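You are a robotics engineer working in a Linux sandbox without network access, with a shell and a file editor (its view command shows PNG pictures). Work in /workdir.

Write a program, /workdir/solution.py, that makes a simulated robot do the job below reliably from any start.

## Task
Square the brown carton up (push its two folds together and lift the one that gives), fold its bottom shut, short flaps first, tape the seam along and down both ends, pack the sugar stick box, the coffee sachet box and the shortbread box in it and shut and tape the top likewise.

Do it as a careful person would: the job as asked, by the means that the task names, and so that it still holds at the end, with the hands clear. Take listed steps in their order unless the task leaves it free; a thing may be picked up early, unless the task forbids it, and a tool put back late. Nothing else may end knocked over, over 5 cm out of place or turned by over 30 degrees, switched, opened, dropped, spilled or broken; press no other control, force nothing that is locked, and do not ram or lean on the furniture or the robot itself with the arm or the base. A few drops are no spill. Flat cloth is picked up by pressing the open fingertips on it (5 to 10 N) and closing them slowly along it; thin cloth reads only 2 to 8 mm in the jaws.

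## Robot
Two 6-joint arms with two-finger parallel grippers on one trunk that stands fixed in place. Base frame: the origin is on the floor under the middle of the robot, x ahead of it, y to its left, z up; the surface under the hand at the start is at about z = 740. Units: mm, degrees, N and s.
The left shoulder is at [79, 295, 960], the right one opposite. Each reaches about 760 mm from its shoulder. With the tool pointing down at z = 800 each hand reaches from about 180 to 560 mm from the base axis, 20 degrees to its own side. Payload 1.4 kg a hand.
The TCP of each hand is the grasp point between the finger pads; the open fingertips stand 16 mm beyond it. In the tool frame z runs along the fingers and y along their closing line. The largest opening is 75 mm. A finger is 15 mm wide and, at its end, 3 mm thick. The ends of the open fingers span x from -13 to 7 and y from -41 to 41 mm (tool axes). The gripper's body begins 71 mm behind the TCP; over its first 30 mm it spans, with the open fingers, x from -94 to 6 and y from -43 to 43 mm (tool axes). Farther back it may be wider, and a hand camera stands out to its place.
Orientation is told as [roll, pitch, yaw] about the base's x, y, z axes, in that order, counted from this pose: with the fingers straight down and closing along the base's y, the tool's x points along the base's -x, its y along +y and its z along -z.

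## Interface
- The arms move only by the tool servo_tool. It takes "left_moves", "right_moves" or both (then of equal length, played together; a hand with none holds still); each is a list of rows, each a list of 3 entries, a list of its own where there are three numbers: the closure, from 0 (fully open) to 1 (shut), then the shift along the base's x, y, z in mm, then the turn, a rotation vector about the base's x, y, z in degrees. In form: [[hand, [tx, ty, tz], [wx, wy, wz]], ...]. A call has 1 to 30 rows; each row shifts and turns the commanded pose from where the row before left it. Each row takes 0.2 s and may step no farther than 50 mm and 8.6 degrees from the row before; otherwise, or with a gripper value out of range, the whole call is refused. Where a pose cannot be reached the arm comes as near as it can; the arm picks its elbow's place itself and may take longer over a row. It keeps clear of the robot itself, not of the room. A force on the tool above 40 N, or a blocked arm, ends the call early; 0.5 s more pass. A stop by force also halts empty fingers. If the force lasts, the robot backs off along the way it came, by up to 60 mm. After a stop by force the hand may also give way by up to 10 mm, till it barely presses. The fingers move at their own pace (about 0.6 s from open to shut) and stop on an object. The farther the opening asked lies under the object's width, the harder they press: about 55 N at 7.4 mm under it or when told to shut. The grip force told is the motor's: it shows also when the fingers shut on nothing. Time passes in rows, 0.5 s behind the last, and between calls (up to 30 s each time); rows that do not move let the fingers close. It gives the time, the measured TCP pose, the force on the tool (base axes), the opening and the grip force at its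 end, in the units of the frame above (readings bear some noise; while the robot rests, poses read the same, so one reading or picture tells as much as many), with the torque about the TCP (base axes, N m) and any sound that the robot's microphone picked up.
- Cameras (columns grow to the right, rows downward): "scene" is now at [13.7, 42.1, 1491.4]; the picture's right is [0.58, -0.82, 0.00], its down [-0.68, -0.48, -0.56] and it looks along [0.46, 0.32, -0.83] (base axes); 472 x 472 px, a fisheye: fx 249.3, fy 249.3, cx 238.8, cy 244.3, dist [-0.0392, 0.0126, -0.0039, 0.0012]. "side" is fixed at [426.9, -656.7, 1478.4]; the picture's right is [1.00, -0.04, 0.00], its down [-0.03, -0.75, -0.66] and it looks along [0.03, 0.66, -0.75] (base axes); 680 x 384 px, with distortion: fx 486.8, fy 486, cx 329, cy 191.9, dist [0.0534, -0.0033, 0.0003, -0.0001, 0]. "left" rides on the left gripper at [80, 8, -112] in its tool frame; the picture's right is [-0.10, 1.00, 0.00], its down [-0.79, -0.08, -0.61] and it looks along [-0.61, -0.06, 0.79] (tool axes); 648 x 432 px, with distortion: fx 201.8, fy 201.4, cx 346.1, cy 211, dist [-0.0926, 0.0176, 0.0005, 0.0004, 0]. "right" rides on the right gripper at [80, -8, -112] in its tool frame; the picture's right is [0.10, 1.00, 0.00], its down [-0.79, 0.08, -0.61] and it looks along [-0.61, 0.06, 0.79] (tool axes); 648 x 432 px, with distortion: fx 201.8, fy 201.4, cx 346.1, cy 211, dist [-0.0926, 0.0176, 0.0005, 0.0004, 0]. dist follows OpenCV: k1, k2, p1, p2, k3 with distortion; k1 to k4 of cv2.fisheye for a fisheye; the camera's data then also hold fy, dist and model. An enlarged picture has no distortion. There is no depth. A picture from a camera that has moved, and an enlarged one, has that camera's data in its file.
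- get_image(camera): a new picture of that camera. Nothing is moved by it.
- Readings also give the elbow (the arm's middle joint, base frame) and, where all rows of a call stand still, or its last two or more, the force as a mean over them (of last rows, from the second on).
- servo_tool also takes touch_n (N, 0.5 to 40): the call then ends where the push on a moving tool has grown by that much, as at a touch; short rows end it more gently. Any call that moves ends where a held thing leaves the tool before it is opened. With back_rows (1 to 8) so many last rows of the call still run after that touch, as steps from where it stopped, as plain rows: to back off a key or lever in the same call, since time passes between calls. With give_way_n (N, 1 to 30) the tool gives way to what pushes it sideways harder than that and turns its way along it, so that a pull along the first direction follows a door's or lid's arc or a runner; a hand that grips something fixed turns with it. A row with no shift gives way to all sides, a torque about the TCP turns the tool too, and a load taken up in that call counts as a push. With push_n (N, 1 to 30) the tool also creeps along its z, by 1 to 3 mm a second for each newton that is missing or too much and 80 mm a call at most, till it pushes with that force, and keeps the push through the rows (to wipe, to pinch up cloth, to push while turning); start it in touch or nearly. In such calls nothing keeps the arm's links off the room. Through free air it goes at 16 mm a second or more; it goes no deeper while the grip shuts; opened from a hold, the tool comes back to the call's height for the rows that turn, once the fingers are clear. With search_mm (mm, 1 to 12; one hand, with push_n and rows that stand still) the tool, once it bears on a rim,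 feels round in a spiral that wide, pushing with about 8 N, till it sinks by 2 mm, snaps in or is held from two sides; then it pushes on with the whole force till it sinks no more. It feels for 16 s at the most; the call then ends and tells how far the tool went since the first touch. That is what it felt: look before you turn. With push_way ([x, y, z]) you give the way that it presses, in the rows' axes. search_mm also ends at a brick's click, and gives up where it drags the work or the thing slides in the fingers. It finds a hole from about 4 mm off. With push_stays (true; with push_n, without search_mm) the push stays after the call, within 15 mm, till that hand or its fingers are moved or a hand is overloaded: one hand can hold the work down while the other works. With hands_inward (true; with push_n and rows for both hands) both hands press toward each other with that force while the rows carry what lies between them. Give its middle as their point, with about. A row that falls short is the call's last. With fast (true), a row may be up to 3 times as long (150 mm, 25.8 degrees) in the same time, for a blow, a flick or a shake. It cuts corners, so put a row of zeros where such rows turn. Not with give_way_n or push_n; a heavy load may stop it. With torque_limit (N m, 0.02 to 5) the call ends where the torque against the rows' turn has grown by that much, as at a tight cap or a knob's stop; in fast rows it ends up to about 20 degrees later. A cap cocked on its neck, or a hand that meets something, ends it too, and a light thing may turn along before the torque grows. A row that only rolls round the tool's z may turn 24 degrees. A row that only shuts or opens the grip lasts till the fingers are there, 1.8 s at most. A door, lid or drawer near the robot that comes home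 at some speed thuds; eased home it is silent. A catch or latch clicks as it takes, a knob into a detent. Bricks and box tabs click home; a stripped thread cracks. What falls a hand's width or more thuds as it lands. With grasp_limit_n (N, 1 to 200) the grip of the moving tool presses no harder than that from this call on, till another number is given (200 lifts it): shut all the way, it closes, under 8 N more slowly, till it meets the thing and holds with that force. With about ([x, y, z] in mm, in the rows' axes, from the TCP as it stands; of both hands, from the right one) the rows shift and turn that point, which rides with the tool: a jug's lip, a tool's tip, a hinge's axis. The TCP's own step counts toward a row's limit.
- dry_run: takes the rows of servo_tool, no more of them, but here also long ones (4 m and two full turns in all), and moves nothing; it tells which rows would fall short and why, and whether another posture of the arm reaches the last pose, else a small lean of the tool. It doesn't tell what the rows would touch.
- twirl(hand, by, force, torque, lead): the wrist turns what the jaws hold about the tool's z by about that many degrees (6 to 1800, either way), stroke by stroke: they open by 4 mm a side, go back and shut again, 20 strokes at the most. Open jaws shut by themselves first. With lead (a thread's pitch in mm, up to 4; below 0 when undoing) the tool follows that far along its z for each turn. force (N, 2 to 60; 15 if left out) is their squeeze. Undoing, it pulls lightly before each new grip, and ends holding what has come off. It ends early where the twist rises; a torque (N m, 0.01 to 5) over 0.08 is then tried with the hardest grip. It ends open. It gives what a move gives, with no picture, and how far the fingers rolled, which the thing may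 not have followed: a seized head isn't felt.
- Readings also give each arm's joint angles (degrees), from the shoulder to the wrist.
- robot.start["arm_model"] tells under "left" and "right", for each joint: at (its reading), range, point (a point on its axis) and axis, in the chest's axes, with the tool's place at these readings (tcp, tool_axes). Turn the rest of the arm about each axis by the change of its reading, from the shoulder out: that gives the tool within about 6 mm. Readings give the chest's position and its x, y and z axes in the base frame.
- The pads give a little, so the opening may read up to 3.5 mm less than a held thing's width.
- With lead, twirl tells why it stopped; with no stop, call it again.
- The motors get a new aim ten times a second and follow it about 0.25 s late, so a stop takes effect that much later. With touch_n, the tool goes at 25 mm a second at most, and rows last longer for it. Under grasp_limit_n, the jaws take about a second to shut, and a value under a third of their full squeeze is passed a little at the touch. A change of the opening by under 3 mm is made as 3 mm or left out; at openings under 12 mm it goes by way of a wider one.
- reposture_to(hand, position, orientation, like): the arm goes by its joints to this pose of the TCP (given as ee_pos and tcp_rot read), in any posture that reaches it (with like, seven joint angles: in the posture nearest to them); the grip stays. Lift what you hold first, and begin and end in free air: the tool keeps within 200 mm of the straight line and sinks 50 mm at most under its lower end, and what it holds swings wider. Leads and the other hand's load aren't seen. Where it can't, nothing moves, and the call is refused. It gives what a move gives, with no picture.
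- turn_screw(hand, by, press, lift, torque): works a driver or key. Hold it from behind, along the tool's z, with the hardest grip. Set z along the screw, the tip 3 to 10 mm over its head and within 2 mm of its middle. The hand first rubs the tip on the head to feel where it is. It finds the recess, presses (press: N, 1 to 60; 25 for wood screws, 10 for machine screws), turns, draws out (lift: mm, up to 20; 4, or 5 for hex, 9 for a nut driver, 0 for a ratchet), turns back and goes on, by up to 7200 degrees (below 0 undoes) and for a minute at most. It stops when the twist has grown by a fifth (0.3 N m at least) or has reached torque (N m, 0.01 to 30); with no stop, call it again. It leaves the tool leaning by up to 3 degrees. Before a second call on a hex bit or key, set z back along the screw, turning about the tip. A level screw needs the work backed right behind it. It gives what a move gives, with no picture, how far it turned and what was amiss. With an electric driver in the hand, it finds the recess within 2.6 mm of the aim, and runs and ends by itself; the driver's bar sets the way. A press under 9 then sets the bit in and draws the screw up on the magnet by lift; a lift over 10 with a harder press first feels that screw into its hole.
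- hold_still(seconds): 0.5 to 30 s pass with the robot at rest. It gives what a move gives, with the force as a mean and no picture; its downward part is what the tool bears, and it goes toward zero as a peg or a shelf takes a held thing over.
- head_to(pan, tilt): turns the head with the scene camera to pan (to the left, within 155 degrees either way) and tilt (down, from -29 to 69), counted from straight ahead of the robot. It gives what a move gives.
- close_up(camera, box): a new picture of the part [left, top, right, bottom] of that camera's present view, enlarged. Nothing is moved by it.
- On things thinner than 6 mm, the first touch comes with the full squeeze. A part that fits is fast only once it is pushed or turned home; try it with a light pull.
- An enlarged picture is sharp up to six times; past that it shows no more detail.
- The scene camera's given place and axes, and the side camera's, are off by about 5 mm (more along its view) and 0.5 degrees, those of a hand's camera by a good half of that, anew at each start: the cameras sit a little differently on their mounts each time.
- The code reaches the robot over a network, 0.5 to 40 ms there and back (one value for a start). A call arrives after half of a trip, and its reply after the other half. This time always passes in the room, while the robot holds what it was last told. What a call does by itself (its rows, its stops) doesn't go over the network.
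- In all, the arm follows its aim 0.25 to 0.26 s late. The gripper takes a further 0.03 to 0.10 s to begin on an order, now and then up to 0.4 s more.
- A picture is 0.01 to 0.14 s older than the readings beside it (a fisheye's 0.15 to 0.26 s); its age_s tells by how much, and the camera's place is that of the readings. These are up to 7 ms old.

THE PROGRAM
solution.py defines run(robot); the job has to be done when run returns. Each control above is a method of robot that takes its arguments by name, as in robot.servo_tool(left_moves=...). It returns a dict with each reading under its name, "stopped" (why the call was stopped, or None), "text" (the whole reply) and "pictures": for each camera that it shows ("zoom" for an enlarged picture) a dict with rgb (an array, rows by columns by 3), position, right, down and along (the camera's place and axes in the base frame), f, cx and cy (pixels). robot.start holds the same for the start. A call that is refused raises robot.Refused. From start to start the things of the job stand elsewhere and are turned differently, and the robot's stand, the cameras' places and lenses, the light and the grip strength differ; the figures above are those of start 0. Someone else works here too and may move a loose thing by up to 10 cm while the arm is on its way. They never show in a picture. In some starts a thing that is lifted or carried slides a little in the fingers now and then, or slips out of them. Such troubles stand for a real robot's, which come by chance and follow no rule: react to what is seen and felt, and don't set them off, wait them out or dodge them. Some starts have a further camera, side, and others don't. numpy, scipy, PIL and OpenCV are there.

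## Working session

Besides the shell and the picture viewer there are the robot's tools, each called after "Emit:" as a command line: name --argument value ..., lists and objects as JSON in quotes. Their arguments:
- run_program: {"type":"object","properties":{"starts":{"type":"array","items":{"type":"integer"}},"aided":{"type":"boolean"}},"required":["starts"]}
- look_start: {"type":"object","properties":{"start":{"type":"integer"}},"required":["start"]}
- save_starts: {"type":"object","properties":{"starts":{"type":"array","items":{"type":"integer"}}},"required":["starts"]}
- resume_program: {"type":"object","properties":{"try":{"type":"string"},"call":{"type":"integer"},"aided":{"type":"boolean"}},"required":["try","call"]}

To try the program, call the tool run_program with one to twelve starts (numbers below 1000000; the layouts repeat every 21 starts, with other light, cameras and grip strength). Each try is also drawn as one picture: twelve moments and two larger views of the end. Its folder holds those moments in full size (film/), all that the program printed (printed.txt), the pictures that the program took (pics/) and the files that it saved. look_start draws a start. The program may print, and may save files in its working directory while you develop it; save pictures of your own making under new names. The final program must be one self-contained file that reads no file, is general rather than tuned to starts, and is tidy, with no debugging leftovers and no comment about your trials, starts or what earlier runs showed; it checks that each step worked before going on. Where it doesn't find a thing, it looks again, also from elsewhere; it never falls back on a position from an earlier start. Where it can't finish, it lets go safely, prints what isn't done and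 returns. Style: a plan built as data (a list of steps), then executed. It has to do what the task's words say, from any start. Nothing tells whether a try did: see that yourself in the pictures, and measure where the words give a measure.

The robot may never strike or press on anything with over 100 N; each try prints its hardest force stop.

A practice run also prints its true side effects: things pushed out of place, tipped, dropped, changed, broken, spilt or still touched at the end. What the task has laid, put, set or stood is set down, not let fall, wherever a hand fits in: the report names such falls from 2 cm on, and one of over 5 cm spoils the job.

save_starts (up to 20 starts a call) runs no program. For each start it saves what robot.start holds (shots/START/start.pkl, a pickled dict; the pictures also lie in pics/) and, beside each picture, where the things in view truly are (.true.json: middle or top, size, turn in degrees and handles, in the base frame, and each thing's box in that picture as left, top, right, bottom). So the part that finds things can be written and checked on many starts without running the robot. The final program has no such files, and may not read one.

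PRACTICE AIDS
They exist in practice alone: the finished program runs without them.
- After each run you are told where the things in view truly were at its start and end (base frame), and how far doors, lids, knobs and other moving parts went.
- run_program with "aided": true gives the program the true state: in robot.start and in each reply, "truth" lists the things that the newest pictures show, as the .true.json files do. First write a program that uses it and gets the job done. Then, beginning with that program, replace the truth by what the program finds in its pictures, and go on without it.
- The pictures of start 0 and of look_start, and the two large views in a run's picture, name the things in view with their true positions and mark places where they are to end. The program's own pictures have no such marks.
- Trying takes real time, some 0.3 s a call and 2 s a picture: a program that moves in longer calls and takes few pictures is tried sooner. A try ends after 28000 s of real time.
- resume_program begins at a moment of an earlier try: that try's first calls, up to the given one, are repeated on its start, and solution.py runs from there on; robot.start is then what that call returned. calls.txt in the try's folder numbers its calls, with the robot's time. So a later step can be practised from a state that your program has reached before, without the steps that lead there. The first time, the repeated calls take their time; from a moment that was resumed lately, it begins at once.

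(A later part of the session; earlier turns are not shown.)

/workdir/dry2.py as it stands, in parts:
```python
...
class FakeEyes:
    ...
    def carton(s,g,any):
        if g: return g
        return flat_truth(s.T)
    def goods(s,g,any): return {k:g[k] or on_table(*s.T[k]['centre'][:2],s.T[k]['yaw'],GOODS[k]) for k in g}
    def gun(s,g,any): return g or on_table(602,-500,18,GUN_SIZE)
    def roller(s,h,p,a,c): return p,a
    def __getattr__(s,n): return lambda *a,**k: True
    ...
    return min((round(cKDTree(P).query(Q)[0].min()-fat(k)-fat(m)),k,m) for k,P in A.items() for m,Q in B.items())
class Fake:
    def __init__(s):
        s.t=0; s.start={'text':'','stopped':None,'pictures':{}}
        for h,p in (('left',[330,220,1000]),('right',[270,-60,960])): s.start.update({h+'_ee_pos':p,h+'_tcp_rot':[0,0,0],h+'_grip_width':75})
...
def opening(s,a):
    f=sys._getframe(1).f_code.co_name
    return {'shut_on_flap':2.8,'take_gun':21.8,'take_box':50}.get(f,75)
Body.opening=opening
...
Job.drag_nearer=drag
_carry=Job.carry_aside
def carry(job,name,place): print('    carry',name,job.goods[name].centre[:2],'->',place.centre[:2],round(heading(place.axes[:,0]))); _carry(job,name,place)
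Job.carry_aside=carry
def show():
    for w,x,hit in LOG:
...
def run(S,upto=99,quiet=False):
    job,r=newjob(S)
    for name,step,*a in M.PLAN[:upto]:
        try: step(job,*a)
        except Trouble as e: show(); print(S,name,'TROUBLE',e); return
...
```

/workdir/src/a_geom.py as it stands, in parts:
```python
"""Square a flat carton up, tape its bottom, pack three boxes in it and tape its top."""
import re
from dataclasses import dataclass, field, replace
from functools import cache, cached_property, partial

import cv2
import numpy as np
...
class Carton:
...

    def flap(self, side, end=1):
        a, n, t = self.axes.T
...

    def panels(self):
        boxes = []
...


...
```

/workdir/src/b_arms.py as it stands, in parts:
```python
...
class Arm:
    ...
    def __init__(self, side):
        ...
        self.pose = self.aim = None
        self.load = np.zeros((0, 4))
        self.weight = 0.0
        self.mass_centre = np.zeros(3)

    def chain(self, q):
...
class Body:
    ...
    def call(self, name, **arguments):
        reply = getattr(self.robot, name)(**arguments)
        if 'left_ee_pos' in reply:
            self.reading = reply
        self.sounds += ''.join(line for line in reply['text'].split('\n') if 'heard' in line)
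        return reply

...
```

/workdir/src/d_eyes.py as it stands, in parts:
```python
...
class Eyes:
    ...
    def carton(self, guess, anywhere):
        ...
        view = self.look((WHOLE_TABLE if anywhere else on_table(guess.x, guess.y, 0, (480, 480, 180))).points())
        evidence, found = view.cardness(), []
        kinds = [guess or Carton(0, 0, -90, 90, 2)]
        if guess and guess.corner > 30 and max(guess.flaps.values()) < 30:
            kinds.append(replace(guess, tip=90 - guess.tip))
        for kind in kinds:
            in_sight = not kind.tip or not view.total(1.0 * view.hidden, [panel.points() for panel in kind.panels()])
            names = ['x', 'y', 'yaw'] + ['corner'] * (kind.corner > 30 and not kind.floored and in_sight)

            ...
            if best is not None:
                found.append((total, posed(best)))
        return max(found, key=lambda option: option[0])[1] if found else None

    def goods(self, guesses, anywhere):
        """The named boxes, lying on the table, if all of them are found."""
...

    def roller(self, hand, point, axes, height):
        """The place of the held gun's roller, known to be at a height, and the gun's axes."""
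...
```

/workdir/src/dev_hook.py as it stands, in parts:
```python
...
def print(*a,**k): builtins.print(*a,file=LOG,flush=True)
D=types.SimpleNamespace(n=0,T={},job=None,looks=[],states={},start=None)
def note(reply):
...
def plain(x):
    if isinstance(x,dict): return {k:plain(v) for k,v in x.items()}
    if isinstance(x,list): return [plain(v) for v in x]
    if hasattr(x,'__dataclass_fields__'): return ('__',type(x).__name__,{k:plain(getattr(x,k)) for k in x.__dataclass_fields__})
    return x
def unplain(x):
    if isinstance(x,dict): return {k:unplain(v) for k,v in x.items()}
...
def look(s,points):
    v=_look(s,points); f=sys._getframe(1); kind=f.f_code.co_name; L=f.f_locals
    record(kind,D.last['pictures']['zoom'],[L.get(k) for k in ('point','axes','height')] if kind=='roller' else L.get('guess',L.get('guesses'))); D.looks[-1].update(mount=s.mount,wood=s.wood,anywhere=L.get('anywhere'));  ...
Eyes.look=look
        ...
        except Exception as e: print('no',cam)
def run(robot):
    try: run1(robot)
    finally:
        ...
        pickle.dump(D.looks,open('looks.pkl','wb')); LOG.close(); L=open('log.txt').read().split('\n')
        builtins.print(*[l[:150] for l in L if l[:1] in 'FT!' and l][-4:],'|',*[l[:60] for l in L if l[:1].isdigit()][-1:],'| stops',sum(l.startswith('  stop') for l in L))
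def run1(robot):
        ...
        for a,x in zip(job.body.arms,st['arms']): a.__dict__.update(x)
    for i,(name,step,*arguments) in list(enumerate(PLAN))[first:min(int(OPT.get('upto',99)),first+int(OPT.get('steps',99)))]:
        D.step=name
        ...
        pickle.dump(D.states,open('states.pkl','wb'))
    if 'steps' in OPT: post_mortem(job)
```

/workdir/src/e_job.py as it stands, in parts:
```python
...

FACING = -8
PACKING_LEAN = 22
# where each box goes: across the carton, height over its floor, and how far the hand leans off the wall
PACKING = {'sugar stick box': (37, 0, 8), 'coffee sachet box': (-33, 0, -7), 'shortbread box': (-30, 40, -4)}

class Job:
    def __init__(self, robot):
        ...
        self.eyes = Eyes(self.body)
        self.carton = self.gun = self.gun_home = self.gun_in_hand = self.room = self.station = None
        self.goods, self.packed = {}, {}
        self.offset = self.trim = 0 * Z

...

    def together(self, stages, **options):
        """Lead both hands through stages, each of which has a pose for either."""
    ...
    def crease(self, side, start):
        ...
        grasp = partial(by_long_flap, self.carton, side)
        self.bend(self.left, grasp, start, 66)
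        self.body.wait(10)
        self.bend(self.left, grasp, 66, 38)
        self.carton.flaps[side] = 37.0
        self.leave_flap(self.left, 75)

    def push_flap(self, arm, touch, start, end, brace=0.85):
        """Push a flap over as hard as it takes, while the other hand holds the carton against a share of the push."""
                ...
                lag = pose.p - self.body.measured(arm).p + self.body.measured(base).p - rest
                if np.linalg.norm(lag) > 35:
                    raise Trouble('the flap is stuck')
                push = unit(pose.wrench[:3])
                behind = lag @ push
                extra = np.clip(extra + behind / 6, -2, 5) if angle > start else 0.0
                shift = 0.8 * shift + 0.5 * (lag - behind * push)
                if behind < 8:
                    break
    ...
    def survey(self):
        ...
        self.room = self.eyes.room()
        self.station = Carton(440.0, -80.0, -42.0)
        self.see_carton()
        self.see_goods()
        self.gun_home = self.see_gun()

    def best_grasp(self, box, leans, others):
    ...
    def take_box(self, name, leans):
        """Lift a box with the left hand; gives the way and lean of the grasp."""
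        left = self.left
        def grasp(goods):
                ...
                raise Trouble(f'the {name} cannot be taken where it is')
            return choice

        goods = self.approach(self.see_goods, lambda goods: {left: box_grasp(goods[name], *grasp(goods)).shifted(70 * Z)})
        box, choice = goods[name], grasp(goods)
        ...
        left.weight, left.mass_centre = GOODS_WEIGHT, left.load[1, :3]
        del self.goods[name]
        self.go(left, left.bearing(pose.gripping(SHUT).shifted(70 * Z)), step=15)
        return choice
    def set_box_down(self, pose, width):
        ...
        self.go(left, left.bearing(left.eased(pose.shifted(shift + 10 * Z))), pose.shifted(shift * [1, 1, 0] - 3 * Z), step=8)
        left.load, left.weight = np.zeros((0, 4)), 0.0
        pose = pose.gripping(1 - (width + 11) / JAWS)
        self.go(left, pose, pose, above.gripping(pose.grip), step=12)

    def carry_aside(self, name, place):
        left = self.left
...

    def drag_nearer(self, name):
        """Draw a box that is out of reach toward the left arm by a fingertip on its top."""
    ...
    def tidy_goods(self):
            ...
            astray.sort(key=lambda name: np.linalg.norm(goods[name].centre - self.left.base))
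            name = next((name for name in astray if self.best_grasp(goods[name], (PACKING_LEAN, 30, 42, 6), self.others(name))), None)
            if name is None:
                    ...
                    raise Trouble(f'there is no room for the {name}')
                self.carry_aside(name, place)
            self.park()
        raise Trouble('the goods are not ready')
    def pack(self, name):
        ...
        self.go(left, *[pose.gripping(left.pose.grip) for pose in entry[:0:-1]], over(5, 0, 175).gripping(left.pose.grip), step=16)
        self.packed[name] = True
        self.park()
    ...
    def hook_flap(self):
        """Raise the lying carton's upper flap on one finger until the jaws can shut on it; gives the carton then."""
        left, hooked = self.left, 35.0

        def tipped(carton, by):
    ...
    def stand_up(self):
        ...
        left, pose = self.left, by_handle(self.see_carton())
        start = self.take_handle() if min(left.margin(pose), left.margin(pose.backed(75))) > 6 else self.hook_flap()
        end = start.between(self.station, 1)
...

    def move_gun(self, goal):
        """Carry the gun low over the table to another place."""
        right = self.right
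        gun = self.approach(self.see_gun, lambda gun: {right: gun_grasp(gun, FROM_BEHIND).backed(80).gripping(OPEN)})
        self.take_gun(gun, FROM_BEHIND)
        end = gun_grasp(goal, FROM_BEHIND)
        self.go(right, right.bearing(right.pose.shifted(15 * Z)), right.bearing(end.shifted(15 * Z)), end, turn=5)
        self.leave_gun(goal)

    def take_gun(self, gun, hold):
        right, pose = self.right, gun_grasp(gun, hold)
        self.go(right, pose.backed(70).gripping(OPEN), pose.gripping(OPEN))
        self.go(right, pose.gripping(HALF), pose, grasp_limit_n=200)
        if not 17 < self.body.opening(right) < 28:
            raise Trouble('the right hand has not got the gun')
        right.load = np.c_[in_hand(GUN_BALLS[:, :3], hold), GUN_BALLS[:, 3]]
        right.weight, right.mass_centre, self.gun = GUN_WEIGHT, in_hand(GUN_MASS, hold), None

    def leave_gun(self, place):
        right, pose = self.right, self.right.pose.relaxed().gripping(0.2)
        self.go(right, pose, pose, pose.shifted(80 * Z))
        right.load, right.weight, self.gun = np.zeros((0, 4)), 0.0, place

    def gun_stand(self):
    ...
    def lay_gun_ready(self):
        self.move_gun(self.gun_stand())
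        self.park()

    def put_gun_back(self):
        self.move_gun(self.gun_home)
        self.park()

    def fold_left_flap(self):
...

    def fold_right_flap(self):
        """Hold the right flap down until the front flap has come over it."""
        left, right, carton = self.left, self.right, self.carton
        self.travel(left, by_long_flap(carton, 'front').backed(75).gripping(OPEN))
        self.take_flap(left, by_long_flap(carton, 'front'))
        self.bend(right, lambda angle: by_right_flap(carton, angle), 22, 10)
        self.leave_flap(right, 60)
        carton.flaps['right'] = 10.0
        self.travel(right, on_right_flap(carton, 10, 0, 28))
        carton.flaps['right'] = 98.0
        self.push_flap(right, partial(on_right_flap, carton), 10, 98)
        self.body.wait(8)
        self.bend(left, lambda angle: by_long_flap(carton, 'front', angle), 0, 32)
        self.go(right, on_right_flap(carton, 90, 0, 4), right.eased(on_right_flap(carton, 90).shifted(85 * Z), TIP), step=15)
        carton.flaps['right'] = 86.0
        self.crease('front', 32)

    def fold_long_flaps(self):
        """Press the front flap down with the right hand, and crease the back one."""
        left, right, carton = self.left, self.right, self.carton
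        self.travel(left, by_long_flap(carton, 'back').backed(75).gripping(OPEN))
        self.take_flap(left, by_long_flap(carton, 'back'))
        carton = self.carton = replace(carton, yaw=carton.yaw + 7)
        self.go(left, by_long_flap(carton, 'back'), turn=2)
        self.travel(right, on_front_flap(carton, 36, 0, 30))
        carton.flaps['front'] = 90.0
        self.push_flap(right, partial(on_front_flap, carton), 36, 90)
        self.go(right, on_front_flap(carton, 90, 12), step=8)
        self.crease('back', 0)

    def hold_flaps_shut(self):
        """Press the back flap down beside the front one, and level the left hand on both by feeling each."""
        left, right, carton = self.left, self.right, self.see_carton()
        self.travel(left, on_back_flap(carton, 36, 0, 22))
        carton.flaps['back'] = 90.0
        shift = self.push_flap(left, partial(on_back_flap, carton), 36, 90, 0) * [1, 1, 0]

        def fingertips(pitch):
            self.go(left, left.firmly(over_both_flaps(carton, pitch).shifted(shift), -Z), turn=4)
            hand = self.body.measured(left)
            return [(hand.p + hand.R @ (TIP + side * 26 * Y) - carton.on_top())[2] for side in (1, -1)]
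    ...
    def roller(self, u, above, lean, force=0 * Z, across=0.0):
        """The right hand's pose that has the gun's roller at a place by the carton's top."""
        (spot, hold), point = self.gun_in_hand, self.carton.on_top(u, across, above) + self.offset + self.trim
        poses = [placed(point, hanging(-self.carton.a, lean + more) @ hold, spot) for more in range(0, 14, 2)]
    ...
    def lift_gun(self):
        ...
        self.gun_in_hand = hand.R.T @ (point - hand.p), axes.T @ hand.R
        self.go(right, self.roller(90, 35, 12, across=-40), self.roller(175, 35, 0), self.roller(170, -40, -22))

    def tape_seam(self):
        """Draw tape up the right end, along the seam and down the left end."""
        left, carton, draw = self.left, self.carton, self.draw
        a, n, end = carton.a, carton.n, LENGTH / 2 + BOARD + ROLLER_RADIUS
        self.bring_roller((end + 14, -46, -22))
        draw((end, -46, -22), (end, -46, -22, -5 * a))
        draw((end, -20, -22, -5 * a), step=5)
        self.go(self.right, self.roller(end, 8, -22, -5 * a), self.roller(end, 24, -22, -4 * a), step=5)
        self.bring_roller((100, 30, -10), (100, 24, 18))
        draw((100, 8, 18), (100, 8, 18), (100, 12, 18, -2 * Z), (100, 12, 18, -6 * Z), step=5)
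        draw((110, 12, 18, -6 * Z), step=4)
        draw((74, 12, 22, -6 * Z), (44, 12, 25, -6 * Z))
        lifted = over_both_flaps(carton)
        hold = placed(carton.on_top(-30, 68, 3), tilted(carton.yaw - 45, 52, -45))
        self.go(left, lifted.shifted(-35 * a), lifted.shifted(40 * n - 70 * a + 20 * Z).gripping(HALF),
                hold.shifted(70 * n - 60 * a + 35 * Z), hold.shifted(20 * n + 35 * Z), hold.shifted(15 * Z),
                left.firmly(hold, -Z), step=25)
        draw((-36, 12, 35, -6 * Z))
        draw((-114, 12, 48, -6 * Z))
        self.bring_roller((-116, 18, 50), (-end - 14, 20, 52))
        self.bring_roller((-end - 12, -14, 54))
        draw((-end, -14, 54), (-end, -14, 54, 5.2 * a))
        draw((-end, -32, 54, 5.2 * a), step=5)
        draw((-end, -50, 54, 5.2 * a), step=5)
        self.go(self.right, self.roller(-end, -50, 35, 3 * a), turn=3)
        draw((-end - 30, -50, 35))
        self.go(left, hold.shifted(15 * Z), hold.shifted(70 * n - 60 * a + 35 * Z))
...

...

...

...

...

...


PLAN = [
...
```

View /workdir/v/a.png

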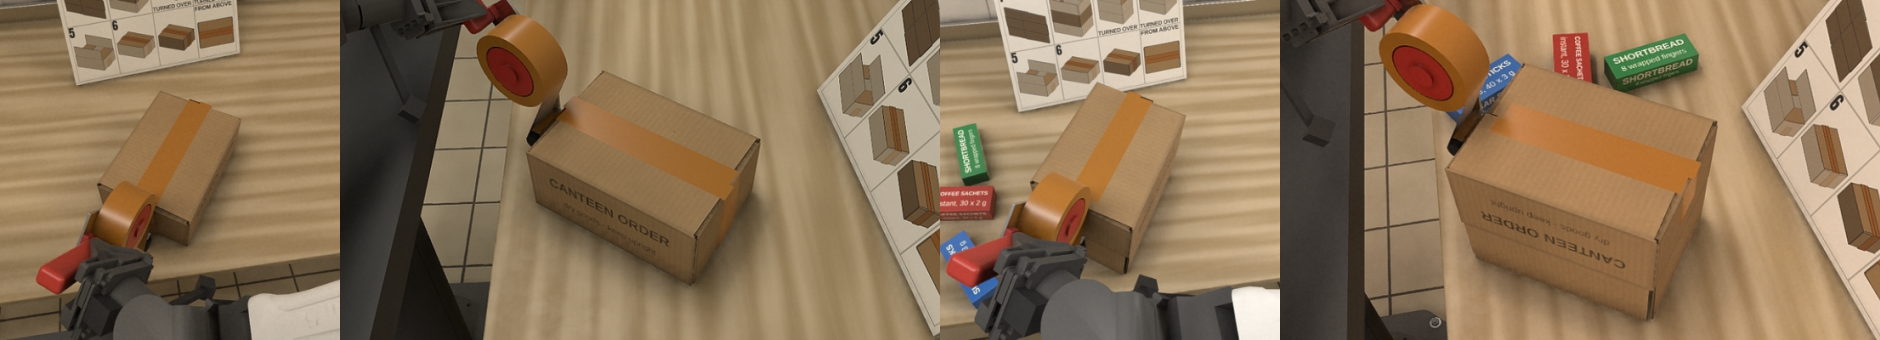

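```bash
cd /workdir && cat > /tmp/t.py <<'EOF'
import sys; sys.path.insert(0,'/workdir')
from dry2 import *
L=Arm('left')
for yaw in (-33,-38,-43,-48,-55):
    print('yaw',yaw)
    for y in (-40,-70,-100):
        print('  y',y,[ (x,round(min(L.margin(p) for p in (by_handle(c),by_handle(c).backed(75))))) for x in (420,440,460,480,500) for c in [Carton(x,y,yaw,tip=90.,floored=True)]])
c=Carton(444,-49,-38,tip=90.,floored=True); p=by_handle(c); print(L.joints(p),L.joints(p.backed(75)),p.p)
EOF
python3 /tmp/t.py
```

```text
yaw -33
  y -40 [(420, 0), (440, 2), (460, 5), (480, 7), (500, 9)]
  y -70 [(420, 0), (440, 2), (460, 4), (480, 6), (500, 8)]
  y -100 [(420, -1), (440, 2), (460, 4), (480, 6), (500, 8)]
yaw -38
  y -40 [(420, 4), (440, 6), (460, 9), (480, 11), (500, 14)]
  y -70 [(420, 4), (440, 6), (460, 8), (480, 11), (500, 13)]
  y -100 [(420, 3), (440, 6), (460, 8), (480, 10), (500, 12)]
yaw -43
  y -40 [(420, 8), (440, 11), (460, 13), (480, 15), (500, 15)]
  y -70 [(420, 8), (440, 10), (460, 13), (480, 15), (500, 18)]
  y -100 [(420, 8), (440, 10), (460, 12), (480, 15), (500, 17)]
yaw -48
  y -40 [(420, 8), (440, 8), (460, 9), (480, 9), (500, 10)]
  y -70 [(420, 12), (440, 14), (460, 14), (480, 14), (500, 15)]
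  y -100 [(420, 12), (440, 15), (460, 17), (480, 20), (500, 20)]
yaw -55
  y -40 [(420, 1), (440, 1), (460, 1), (480, 2), (500, 3)]
  y -70 [(420, 6), (440, 6), (460, 6), (480, 7), (500, 8)]
  y -100 [(420, 11), (440, 11), (460, 12), (480, 12), (500, 13)]
[ 75.3  55.6  98.3 -64.  162.3 -90. ] [ 84.3  53.3 103.8 -67.1 171.3 -90. ] [ 348.3 -122.7  915.2]
```

```bash
cd /workdir && cat > v/tp.py <<'EOF'
"""tape colour along its path in recorded looks"""
import sys; sys.path.insert(0,'/workdir'); sys.path.insert(0,'/workdir/v')
from e1 import *
import glob
for r in sys.argv[1:]:
  for d in sorted(glob.glob(f'/workdir/runs/{r}*/looks.pkl')):
    L=withtruth(looks(d.split('/')[-2])); b=Body(Fake()); e=Rec(b); e.views=[]
    l=next((l for l in L if l['kind']=='carton' and 'lay the carton' in l['step']),None)
    if l is None: continue
    e.queue=[l]; e.mount,e.wood=l['mount'],l['wood']; c=e.carton(l['g'],False); v=e.v
    T=v.tone@unit([.19,.43]); ns=np.arange(-10,11,2.)
    def band(f): return np.median(v.sample(T,np.array([[f(n) for n in ns]])))-np.median(v.sample(T,np.array([[f(n+s) for n in ns for s in (-55,55)]])))
    print(d.split('/')[-2],'top',[round(100*band(lambda n:c.on_top(u,n))) for u in range(110,-111,-20)],'wall',[round(100*band(lambda n:c.on_top(-123.5,n,-h))) for h in range(10,100,10)])
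EOF
python3 v/tp.py 109 111
```

```text
109_start6 top [50, 47, 48, 47, 47, 51, 48, 50, 49, 51, 52, 52] wall [44, 23, 2, 0, 0, 0, 0, 0, -1]
111_start0 top [52, 50, 48, 48, 47, 47, 47, 48, 49, 49, 50, 51] wall [45, 38, 35, 36, 32, 15, 1, 1, -1]
111_start1 top [49, 48, 47, 46, 47, 47, 46, 47, 49, 48, 49, 0] wall [1, 1, 1, 17, 37, 17, 1, 0, -1]
111_start2 top [54, 52, 50, 50, 48, 48, 49, 48, 50, 50, 49, 51] wall [40, 34, 34, 35, 30, 10, 1, 0, 0]
```

```bash
cd /workdir && python3 v/e1.py 109_start6:191:192:193:214:215 ; grep -n "heard" runs/109_start6/calls.txt | head -3
```

```text
== 109_start6
191 carton (435,-85) yaw -41 al 87 l86 r86 f90 b90 true (438,-84) yaw -42 l90 r90 f89 b90 0.4s
214 goods sug [ 1.6 0.4 -0.1] cof [ 2.3 -0.6 1.5] sho [2.9 1.2 0.7] 0.2s
```

View /workdir/v/a.png

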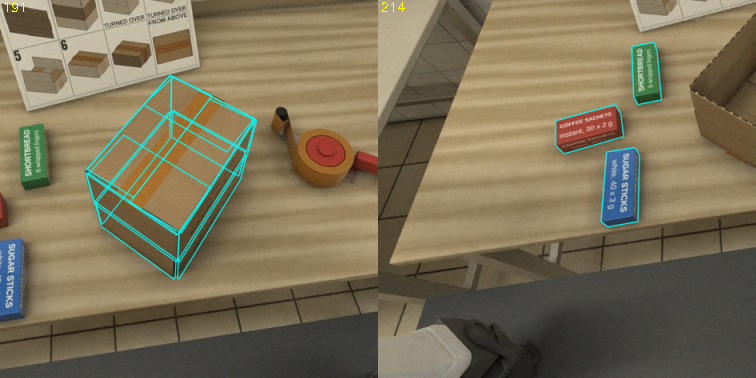

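```bash
cd /workdir && python3 - <<'EOF'
p='src/e_job.py'; s=open(p).read()
def sub(old,new,count=1):
    global s
    assert old in s, old
    s=s.replace(old,new) if count==0 else s.replace(old,new,count)
def between(a,b,new):
    global s
    i=s.index(a); j=s.index(b,i); s=s[:i]+new+s[j:]

sub("FACING = -8\n","""# where the carton stands to be folded and packed, to be taped, and to be tipped over
FOLDING_PLACE, TAPING_PLACE, TIPPING_PLACE = Carton(440, -80, -42), Carton(440, -80, -35), Carton(448, -95, -45)
FACING = -8
""")
sub("        self.station = Carton(440.0, -80.0, -42.0)\n","")
sub("self.room = self.station = None","self.room = None")
sub("self.station","FOLDING_PLACE",0)
sub("        self.goods, self.packed = {}, {}\n","        self.goods, self.packed, self.strokes = {}, set(), 0\n")
sub("self.packed[name] = True","self.packed.add(name)")

sub("""    def together(self, stages""",'''    def let_go(self):
        """Put down what the hands hold, and take them clear."""
        for arm in self.body.arms[::-1]:
            self.body.resync(arm, arm.aim.grip)
            if self.body.opening(arm) < 12:
                arm.unload()
            with suppress(Trouble):
                if not len(arm.load):
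                    pose = arm.pose.gripping(min(arm.pose.grip, HALF))
                    self.go(arm, pose, pose, arm.eased(pose.backed(70)))
                    continue
                self.go(arm, arm.bearing(arm.eased(arm.pose.shifted(70 * Z))))
            with suppress(Trouble):
                self.rest_gun() if arm is self.right else self.put_box(*self.box_in_hand)
        for arm in self.body.arms:
            with suppress(Trouble):
                self.park(arm)

    def together(self, stages''')
sub("self.carton = self.gun = self.gun_home = self.gun_in_hand = self.room = None","self.room = self.carton = self.gun = self.gun_home = self.gun_in_hand = self.box_in_hand = None")

# goods
sub("        del self.goods[name]\n","        self.box_in_hand = name, self.goods.pop(name), choice[1]\n")
sub("        left.load, left.weight = np.zeros((0, 4)), 0.0\n","        left.unload()\n")
between("    def carry_aside(","    def drag_nearer(",'''    def put_box(self, name, place, lean):
        """Set the box in the left hand down on the table."""
        left, poses = self.left, [box_grasp(place, way, lean) for way in (1, -1)]
        pose = max(poses, key=lambda pose: min(left.margin(pose), left.margin(pose.shifted(70 * Z))))
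        self.travel(left, pose.gripping(SHUT).shifted(70 * Z))
        self.set_box_down(pose, place.size[1])
        self.goods[name] = place

''')
sub("                self.carry_aside(name, place)\n","                self.put_box(name, place, self.take_box(name, LEANS))\n")
sub("self.best_grasp(goods[name], (PACKING_LEAN, 30, 42, 6), self.others(name))","self.best_grasp(goods[name], LEANS, self.others(name))")
sub("PACKING_LEAN = 22\n","PACKING_LEAN = 22\nLEANS = (PACKING_LEAN, 30, 42, 6)\n")
sub('''gives the way and lean of the grasp."""''','''gives the lean of the grasp."""''')
sub("        return choice\n\n    def set_box_down","        return choice[1]\n\n    def set_box_down")

# flaps
sub("""        self.bend(self.left, grasp, start, 66)
        self.body.wait(10)
        self.bend(self.left, grasp, 66, 38)
        self.carton.flaps[side] = 37.0
""","""        self.bend(self.left, grasp, start, 66)
        self.carton.flaps[side] = 37.0
        self.body.wait(10)
        self.bend(self.left, grasp, 66, 38)
""")
sub("""                if np.linalg.norm(lag) > 35:
                    raise Trouble('the flap is stuck')
                push = unit(pose.wrench[:3])
                behind = lag @ push
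""","""                push = unit(pose.wrench[:3])
                behind = lag @ push
                if np.linalg.norm(lag - min(behind, 0) * push) > 35:
                    raise Trouble('the flap is stuck')
""")
sub("        left, hooked = self.left, 35.0\n","        left, hooked = self.left, 20.0 if self.carton.floored else 35.0\n")
sub("left.margin(pose.backed(75))) > 6 else self.hook_flap()","left.margin(pose.backed(75))) > 4 else self.hook_flap()")
between("    def fold_right_flap(","    def roller(",'''    def fold_right_flap(self):
        """Hold the right flap down until the front flap has come over it."""
        left, right = self.left, self.right
        carton = self.see_carton() if self.idle(right) else self.carton
        if carton.flaps['front']:
            return
        self.travel(left, by_long_flap(carton, 'front').backed(75).gripping(OPEN))
        self.take_flap(left, by_long_flap(carton, 'front'))
        if not self.idle(right):
            self.bend(right, lambda angle: by_right_flap(carton, angle), 22, 10)
            self.leave_flap(right, 60)
        carton.flaps['right'] = 10.0
        self.travel(right, on_right_flap(carton, 10, 0, 28))
        carton.flaps['right'] = 98.0
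        self.push_flap(right, partial(on_right_flap, carton), 10, 98)
        self.body.wait(8)
        self.bend(left, lambda angle: by_long_flap(carton, 'front', angle), 0, 32)
        self.go(right, on_right_flap(carton, 90, 0, 4), right.eased(on_right_flap(carton, 90).shifted(85 * Z), TIP), step=15)
        carton.flaps['right'] = 86.0
        self.crease('front', 32)

    def press_front_flap(self, brace):
        right, carton = self.right, self.carton
        carton.flaps['front'] = 37.0
        self.travel(right, on_front_flap(carton, 36, 0, 30))
        carton.flaps['front'] = 90.0
        self.push_flap(right, partial(on_front_flap, carton), 36, 90, brace)
        self.go(right, on_front_flap(carton, 90, 12), step=8)

    def fold_long_flaps(self):
        """Turn the carton for taping, press the front flap down with the right hand, and crease the back one."""
        left = self.left
        if self.carton.flaps['back']:
            return
        carton = self.approach(self.see_carton, lambda carton: {left: by_long_flap(carton, 'back').backed(75).gripping(OPEN)})
        self.take_flap(left, by_long_flap(carton, 'back'))
        self.carton = carton.between(TAPING_PLACE, 1)
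        self.go(left, by_long_flap(self.carton, 'back'), step=10, turn=2)
        self.press_front_flap(BRACE)
        self.crease('back', 0)

    def hold_flaps_shut(self):
        """Press the back flap down beside the front one, and level the left hand on both by feeling each."""
        left, right, carton = self.left, self.right, self.see_carton()
        carton.flaps['back'] = 37.0
        if self.idle(right):
            self.press_front_flap(0)
        self.travel(left, on_back_flap(carton, 36, 0, 22))
        carton.flaps['back'] = 90.0
        shift = self.push_flap(left, partial(on_back_flap, carton), 36, 90, 0) * [1, 1, 0]

        def fingertips(pitch):
            self.go(left, left.firmly(over_both_flaps(carton, pitch).shifted(shift), -Z), turn=4)
            hand = self.body.measured(left)
            return [(hand.p + hand.R @ (TIP + side * 26 * Y) - carton.on_top())[2] for side in (1, -1)]

        far, near = fingertips(-9)[0], fingertips(7)[1]
        print('   tips', round(far, 1), round(near, 1))
        if max(far, near) > 25 or abs(far - near) > 12:
            raise Trouble('the long flaps do not shut')
        fingertips(far - near - 1.3)
        self.go(right, on_front_flap(carton, 80, 0, 20), on_front_flap(carton, 60, 0, 40), step=25)

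''')
sub("def push_flap(self, arm, touch, start, end, brace=0.85):","def push_flap(self, arm, touch, start, end, brace=BRACE):")
sub("FACING = -8\n","FACING = -8\nBRACE = 0.85\n")

# gun
sub("        right.load, right.weight, self.gun = np.zeros((0, 4)), 0.0, place\n","        right.unload()\n        self.gun = place\n")
between("    def move_gun(","    def take_gun(",'''    def move_gun(self, goal):
        """Carry the gun low over the table to another place, unless it is there."""
        right, end = self.right, gun_grasp(goal, FROM_BEHIND)
        for _ in range(3):
            if close_to(gun_grasp(self.see_gun(), FROM_BEHIND), end, 22, 12):
                return
            gun = self.approach(self.see_gun, lambda gun: {right: gun_grasp(gun, FROM_BEHIND).backed(80).gripping(OPEN)})
            self.gun_home = self.gun_home or gun
            self.take_gun(gun, FROM_BEHIND)
            self.go(right, right.bearing(right.pose.shifted(15 * Z)), right.bearing(end.shifted(15 * Z)), end, turn=5)
            self.leave_gun(goal)
            self.park()
        raise Trouble('the tape gun does not come to its place')

''')
sub("        self.gun_home = self.see_gun()\n","        self.see_gun()\n")
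sub("        self.move_gun(self.gun_stand())\n        self.park()\n","        self.move_gun(self.gun_stand())\n        self.gun_home = self.gun_home or self.gun\n")
sub("        self.move_gun(self.gun_home)\n        self.park()\n","        self.move_gun(self.gun_home)\n")
sub("""        (spot, hold), point = self.gun_in_hand,""","""        across = across - lookup(lean, WRIST_GIVE)[0] + (0, 6, -6)[self.strokes % 3]
        (spot, hold), point = self.gun_in_hand,""")
sub("FACING = -8\n","# how far the roller lies across the seam from where the joints tell, by the gun's lean\nWRIST_GIVE = [(-22, -8), (12, 0), (35, 3), (54, 9)]\nFACING = -8\n")
sub("self.roller(175, 35, 0), self.roller(170, -40, -22))","self.roller(175, 35, 0), self.roller(170, -50, -22))")
between("    def tape_seam(","    def lay_down(",'''    def tape_seam(self):
        """Draw tape up the right end, along the seam and down the left end."""
        left, carton, draw = self.left, self.carton, self.draw
        a, n, end = carton.a, carton.n, LENGTH / 2 + BOARD + ROLLER_RADIUS
        self.bring_roller((end + 14, -62, -22))
        self.bring_roller((end + 10, -54, -22))
        draw((end, -52, -22), (end, -50, -22, -5 * a), step=5)
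        draw((end, -30, -22, -5 * a), step=4)
        draw((end, -10, -22, -5 * a), step=4)
        self.go(self.right, self.roller(end, 8, -22, -5 * a), self.roller(end, 22, -22, -4 * a), step=5)
        self.bring_roller((100, 30, -10), (104, 24, 18))
        draw((104, 8, 18), (104, 8, 18), (104, 12, 18, -2 * Z), (104, 12, 18, -6 * Z), step=5)
        draw((114, 12, 18, -6 * Z), step=4)
        draw((74, 12, 22, -6 * Z), step=4)
        draw((44, 12, 25, -6 * Z), step=4)
        lifted = left.pose.relaxed().shifted(8 * Z)
        hold = placed(carton.on_top(-30, 68, 3), tilted(carton.yaw - 45, 52, -45))
        self.go(left, lifted, lifted, lifted.shifted(-35 * a), lifted.shifted(40 * n - 70 * a + 20 * Z).gripping(HALF),
                hold.shifted(70 * n - 60 * a + 35 * Z), hold.shifted(20 * n + 35 * Z), hold.shifted(15 * Z),
                left.firmly(hold, -Z), step=25)
        self.see_carton()
        draw((-36, 12, 35, -6 * Z), step=4)
        draw((-100, 12, 46, -6 * Z), step=4)
        draw((-117, 12, 48, -6 * Z), step=4)
        self.bring_roller((-118, 18, 50), (-end - 14, 20, 52))
        self.bring_roller((-end - 12, -12, 54))
        draw((-end, -12, 54), (-end, -12, 54, 5.2 * a))
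        draw((-end, -32, 54, 5.2 * a), step=4)
        draw((-end, -52, 54, 5.2 * a), step=4)
        self.go(self.right, self.roller(-end, -50, 35, 3 * a), turn=3)
        draw((-end - 30, -50, 35))
        self.go(left, hold.shifted(15 * Z), hold.shifted(70 * n - 60 * a + 35 * Z))
        self.park(left)

    def rest_gun(self):
        right, stand = self.right, self.gun_stand()
        if len(right.load):
            pose = gun_grasp(stand, self.gun_hold)
            self.travel(right, pose.shifted(90 * Z))
            self.go(right, right.bearing(pose.shifted(25 * Z)), pose.shifted(2 * Z), step=15)
            self.leave_gun(stand)
        self.park()

    def check_tape(self):
        bare = self.eyes.bare_seam(self.see_carton())
        self.strokes = self.strokes + 1 if bare else 0
        if bare:
            raise Trouble(f'{bare} mm of the seam are bare')

''')
sub("in_hand(GUN_MASS, hold), None\n","in_hand(GUN_MASS, hold), None\n        self.gun_hold = hold\n")
sub("self.gun_in_hand = self.box_in_hand = None","self.gun_hold = self.gun_in_hand = self.box_in_hand = None")
between("        def follow(stages, step):","PLAN = [",'''        def follow(stages, step):
            self.together([squeezing(carton.between(TIPPING_PLACE, share), *stage) for share, *stage in stages], step=step)

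        if self.see_carton().floored:
            return
        carton = self.approach(self.see_carton, lambda carton: squeezing(carton, 0, 122, 0, 40))
        follow([(0, 0, 122, 0, 4), (0, 0, 122, 10)], 8)
        follow([(0, 5, 175, 10), (.3, 15, 200, 10), (1, 25, 200, 10), (1, 35, 185, 10), (1, 60, 135, 10)], 6)
        follow([(1, 60, 138), (1, 60, 148, 0, 40)], 8)
        self.carton = carton.between(TIPPING_PLACE, 1)
        self.park()
        if not self.see_carton().floored:
            raise Trouble('the carton has not tipped over')


''')
s=s[:s.index("PLAN = [")]+'''# ---------------------------------------------------------------- the plan

@dataclass(eq=False)
class Step:
    """Something to do, and the steps that lead up to it again after trouble."""
    name: str
    action: Callable
    lead_up: list = field(default_factory=list)


def shutting(end):
    """The steps that fold and tape one end of the carton."""
    ready = Step('lay the tape gun ready', Job.lay_gun_ready)
    hold = Step(f'hold the {end} shut', Job.hold_flaps_shut)
    lift = Step(f'take the tape gun to the {end}', Job.lift_gun, [ready, hold])
    tape = Step(f'tape the {end}', Job.tape_seam, [ready, hold, lift])
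    rest = Step(f'lay the tape gun beside the {end}', Job.rest_gun)
    return [ready,
            Step(f'fold the left {end} flap', Job.fold_left_flap),
            Step(f'fold the right {end} flap', Job.fold_right_flap),
            Step(f'fold the long {end} flaps', Job.fold_long_flaps),
            hold, lift, tape, rest,
            Step(f'see that the {end} is taped', Job.check_tape, [ready, hold, lift, tape, rest])]


CLEARING = [Step('set the goods ready', Job.tidy_goods), Step('slide the carton into place', Job.slide_carton)]
PLAN = [
    Step('look round', Job.survey),
    *CLEARING,
    Step('square the carton up', Job.square_up, CLEARING),
    Step('stand the carton bottom up', Job.stand_up),
    *shutting('bottom'),
    Step('lay the carton down', Job.lay_down),
    Step('stand the carton upright', Job.stand_up),
    *[Step(f'pack the {name}', partial(Job.pack, name=name), CLEARING[:1]) for name in GOODS],
    *shutting('top'),
    Step('put the tape gun back', Job.put_gun_back),
]
'''
open(p,'w').write(s)

open('src/f_run.py','w').write('''TRIES = 4


def run(robot):
    job, steps, troubles = Job(robot), list(PLAN), Counter()
    while steps:
        step = steps[0]
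        try:
            step.action(job)
            del steps[0]
        except Trouble as trouble:
            print(f'Could not {step.name}: {trouble}.')
            job.let_go()
            troubles[step] += 1
            if troubles[step] == TRIES:
                print('Not done:', ', '.join(step.name for step in dict.fromkeys(steps)) + '.')
                return
            steps[:0] = step.lead_up
    print('The carton is packed and taped.')
''')

p='src/a_geom.py'; s=open(p).read()
sub("import re\n","import re\nfrom collections import Counter\nfrom collections.abc import Callable\nfrom contextlib import suppress\n")
open(p,'w').write(s)
p='src/b_arms.py'; s=open(p).read()
sub("""        self.load = np.zeros((0, 4))
        self.weight = 0.0
        self.mass_centre = np.zeros(3)
""","""        self.unload()

    def unload(self):
        self.load, self.weight, self.mass_centre = np.zeros((0, 4)), 0.0, np.zeros(3)
""")
sub("""        reply = getattr(self.robot, name)(**arguments)
""","""        try:
            reply = getattr(self.robot, name)(**arguments)
        except self.robot.Refused as refusal:
            raise Trouble(f'{name} was refused ({refusal})') from None
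""")
open(p,'w').write(s)

p='src/a_geom.py'; s=open(p).read()
sub("""    def flap(self, side, end=1):""",'''    def tumbled(self):
        """The other ways in which the carton may have come to rest."""
        if self.corner < 30:
            return []
        if not any(self.flaps.values()):
            return [replace(self, tip=90 - self.tip)]
        taped_bottom = not self.floored and self.flaps['back'] == 90
        return [Carton(self.x, self.y, self.yaw, 90, floored=True)] * taped_bottom

    def flap(self, side, end=1):''')
open(p,'w').write(s)

p='src/d_eyes.py'; s=open(p).read()
between("        kinds = [guess or","        for kind in kinds:","        kinds = [guess, *guess.tumbled()] if guess else [Carton(0, 0, -90, 90, 2)]\n")
sub("(kind.corner > 30 and not kind.floored and in_sight)","(kind.corner > 30 and not kind.floored and not kind.flaps['front'] and in_sight)")
sub("""                found.append((total, posed(best)))
""","""                found.append((total + 10 * view.total(tape, posed(best).tape()), posed(best)))
""")
sub("        evidence, found = view.cardness(), []\n","        evidence, tape, found = view.cardness(), 1.0 * view.shows('orange'), []\n")
sub("    def goods(self, guesses",'''    def bare_seam(self, carton):
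        """How much of the seam, along the top and down the left end, shows no tape."""
        view = self.look(on_table(carton.x, carton.y, carton.yaw, (LENGTH + 40, WIDTH + 40, 2 * (carton.centre[2] - TABLE) + 50)).points())
        orange = view.tone @ unit(np.subtract(COLOURS['orange'], COLOURS['card']))
        spots = [(u, 0) for u in range(-110, 111, 10)] + [(-LENGTH / 2 - BOARD, -down) for down in range(10, 51, 10)]

        def tint(offsets):
            return np.median(view.sample(orange, np.array([[carton.on_top(u, n, t) for n in offsets] for u, t in spots])), 1)

        print('   tint', (100 * (tint(range(-10, 11, 2)) - tint((-60, -55, -50, 50, 55, 60)))).round())
        return 10 * int((tint(range(-10, 11, 2)) < tint((-60, -55, -50, 50, 55, 60)) + .15).sum())

    def goods(self, guesses''')
open(p,'w').write(s)
p='src/a_geom.py'; s=open(p).read()
sub("    def panels(self):",'''    def tape(self):
        """The corners of the strips of tape that the head camera can see."""
        def strip(start, end):
            return np.array([self.at(u, n, t) for u, t in (start, end) for n in (-24, 24)])

        wall, top = -LENGTH / 2 - BOARD, LONG_HINGE + BOARD / 2
        strips = [strip((wall, -top), (wall, 60 - top))] * self.floored
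        return strips + [strip((wall, top), (wall, top - 60)), strip((wall, top), (-wall, top))] * (self.flaps['back'] == 90)

    def panels(self):''')
open(p,'w').write(s)

p='src/dev_hook.py'; s=open(p).read()
between("    for i,(name,step,*arguments) in list(enumerate(PLAN))","    if 'steps' in OPT: post_mortem",'''    class Stop(Exception): pass
    count=[0]
    def wrap(st,i):
        act=st.action
        def f(job):
            D.step=name=st.name
            if i>=int(OPT.get('upto',99)) or count[0]>=int(OPT.get('steps',999)): raise Stop
            count[0]+=1
            try: act(job)
            except Trouble as trouble:
                print(f'FAILED {name}: {trouble} |',D.n,cstr(true_carton(job.carton))); D.fails.append(name); post_mortem(job)
                if OPT.get('retry')=='0': raise Stop
                raise
            c=true_carton(job.carton); extra=''
            if name.startswith('pack') and c: t=D.T[name[9:]]; extra=f"{(np.array(t['centre'])-c.centre)@c.axes} yaw {wrapped(t['yaw']-c.yaw,180):.0f} tilt {t['tilt']}"
            print(f'{i} #{D.n} t={job.body.reading["time_s"]:.0f} {name}:',cstr(c),extra,job.body.sounds.replace('heard:','').replace(', ',' ').replace('rip','r').replace(' r','r') if 'tape_seam' not in OPT.get('v','') else ''); job.body.sounds=''
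            D.states[D.n]=plain(dict(next=i+1,T=dict(D.T),job={k:v for k,v in job.__dict__.items() if k not in('body','left','right','go','move','eyes')},eyes={k:v for k,v in job.eyes.__dict__.items() if k!='body'},arms=[dict(a.__dict__) for a in job.body.arms]))
            pickle.dump(D.states,open('states.pkl','wb'))
        st.action=f
    for i,st in enumerate(PLAN): wrap(st,i)
    del PLAN[:first]; globals()['Job']=type('J',(),{'__new__':lambda c,r:job})
    try: real_run(robot)
    except Stop: pass
    except Exception: traceback.print_exc(file=LOG)
''')
sub("def run(robot):\n    try: run1","real_run=run\ndef run(robot):\n    try: run1")
sub("start=None)","start=None,fails=[])")
sub("    if isinstance(x,list): return [plain(v) for v in x]\n","    if isinstance(x,list): return [plain(v) for v in x]\n    if isinstance(x,tuple): return tuple(plain(v) for v in x)\n")
sub("    return x\n#EYES","    if isinstance(x,tuple): return tuple(unplain(v) for v in x)\n    return x\n#EYES")
sub("builtins.print(*[l[:150] for l in L if l[:1] in 'FT!' and l][-4:],'|',*[l[:60] for l in L if l[:1].isdigit()][-1:],","builtins.print(len(D.fails),'troubles |',*[l[:50] for l in L if l][-1:],")
sub("L.get('guess',L.get('guesses'))","L.get('guess',L.get('guesses',L.get('carton')))")
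open(p,'w').write(s)

p='dry2.py'; s=open(p).read()
between("_carry=Job.carry_aside","def show():","""_put=Job.put_box
def put(job,name,place,lean): print('    carry',name,job.box_in_hand[1].centre[:2],'->',place.centre[:2],round(heading(place.axes[:,0]))); _put(job,name,place,lean)
Job.put_box=put
""")
sub("""    for name,step,*a in M.PLAN[:upto]:
        try: step(job,*a)""","""    for st in M.PLAN[:upto]:
        name=st.name
        try: st.action(job)""")
sub("        if g: return g\n","        if g and sys._getframe(3).f_code.co_name=='lay_down' and g.x==448: return g.tumbled()[0].standing_at(g.at(0,15))\n        if g: return g\n")
sub("    def roller(s,h","    def bare_seam(s,c): return 0\n    def roller(s,h")
sub("class Fake:\n","class Fake:\n    class Refused(Exception): pass\n")
sub("'take_box':50}.get(f,75)","'take_box':50,'idle':2.8 if a.aim and a.aim.grip==1 else 75}.get(f,75)")
open(p,'w').write(s)
EOF
grep -n "PLAN" st.py vis.py; python3 dry2.py 99 0 | cut -c1-170 | grep -v "tips\|lev\|err(" | tr '\n' ';' | sed 's/;   */\n  /g'
```

```text
st.py:11:    for name,step,*a in M.PLAN[i:i+int(sys.argv[2])]:
0 look round t=10;0 set the goods ready t=10;0 slide the carton into place t=29;0 square the carton up t=101;0 stand the carton bottom up t=134;0 lay the tape gun ready t=148
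  push_flap:1078<fold_left_flap:1450 gap(33, 'rail', 'wrist') 
  push_flap:1078<fold_left_flap:1450 gap(24, 'rail', 'wrist') 
  push_flap:1078<fold_left_flap:1450 gap(20, 'rail', 'wrist') 
  push_flap:1078<fold_left_flap:1450 gap(29, 'rail', 'wrist') ;0 fold the left bottom flap t=212;0 fold the right bottom flap t=273;0 fold the long bottom flaps t=310;0 hold the bottom shut t=330;0 take the tape gun to the bottom t=363;0 tape the bottom t=427;0 lay the tape gun beside the bottom t=446;0 see that the bottom is taped t=446;0 lay the carton down t=480;0 stand the carton upright t=508;0 pack the sugar stick box t=545;0 pack the coffee sachet box t=581;0 pack the shortbread box t=616;0 lay the tape gun ready t=616
  push_flap:1078<fold_left_flap:1450 gap(30, 'rail', 'wrist') 
  push_flap:1078<fold_left_flap:1450 gap(19, 'rail', 'wrist') 
  push_flap:1078<fold_left_flap:1450 gap(18, 'rail', 'wrist') 
  push_flap:1078<fold_left_flap:1450 gap(26, 'rail', 'wrist') ;0 fold the left top flap t=678;0 fold the right top flap t=738;0 fold the long top flaps t=775;0 hold the top shut t=795;0 take the tape gun to the top t=827;0 tape the top t=890;0 lay the tape gun beside the top t=909;0 see that the top is taped t=909;0 put the tape gun back t=924;
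```

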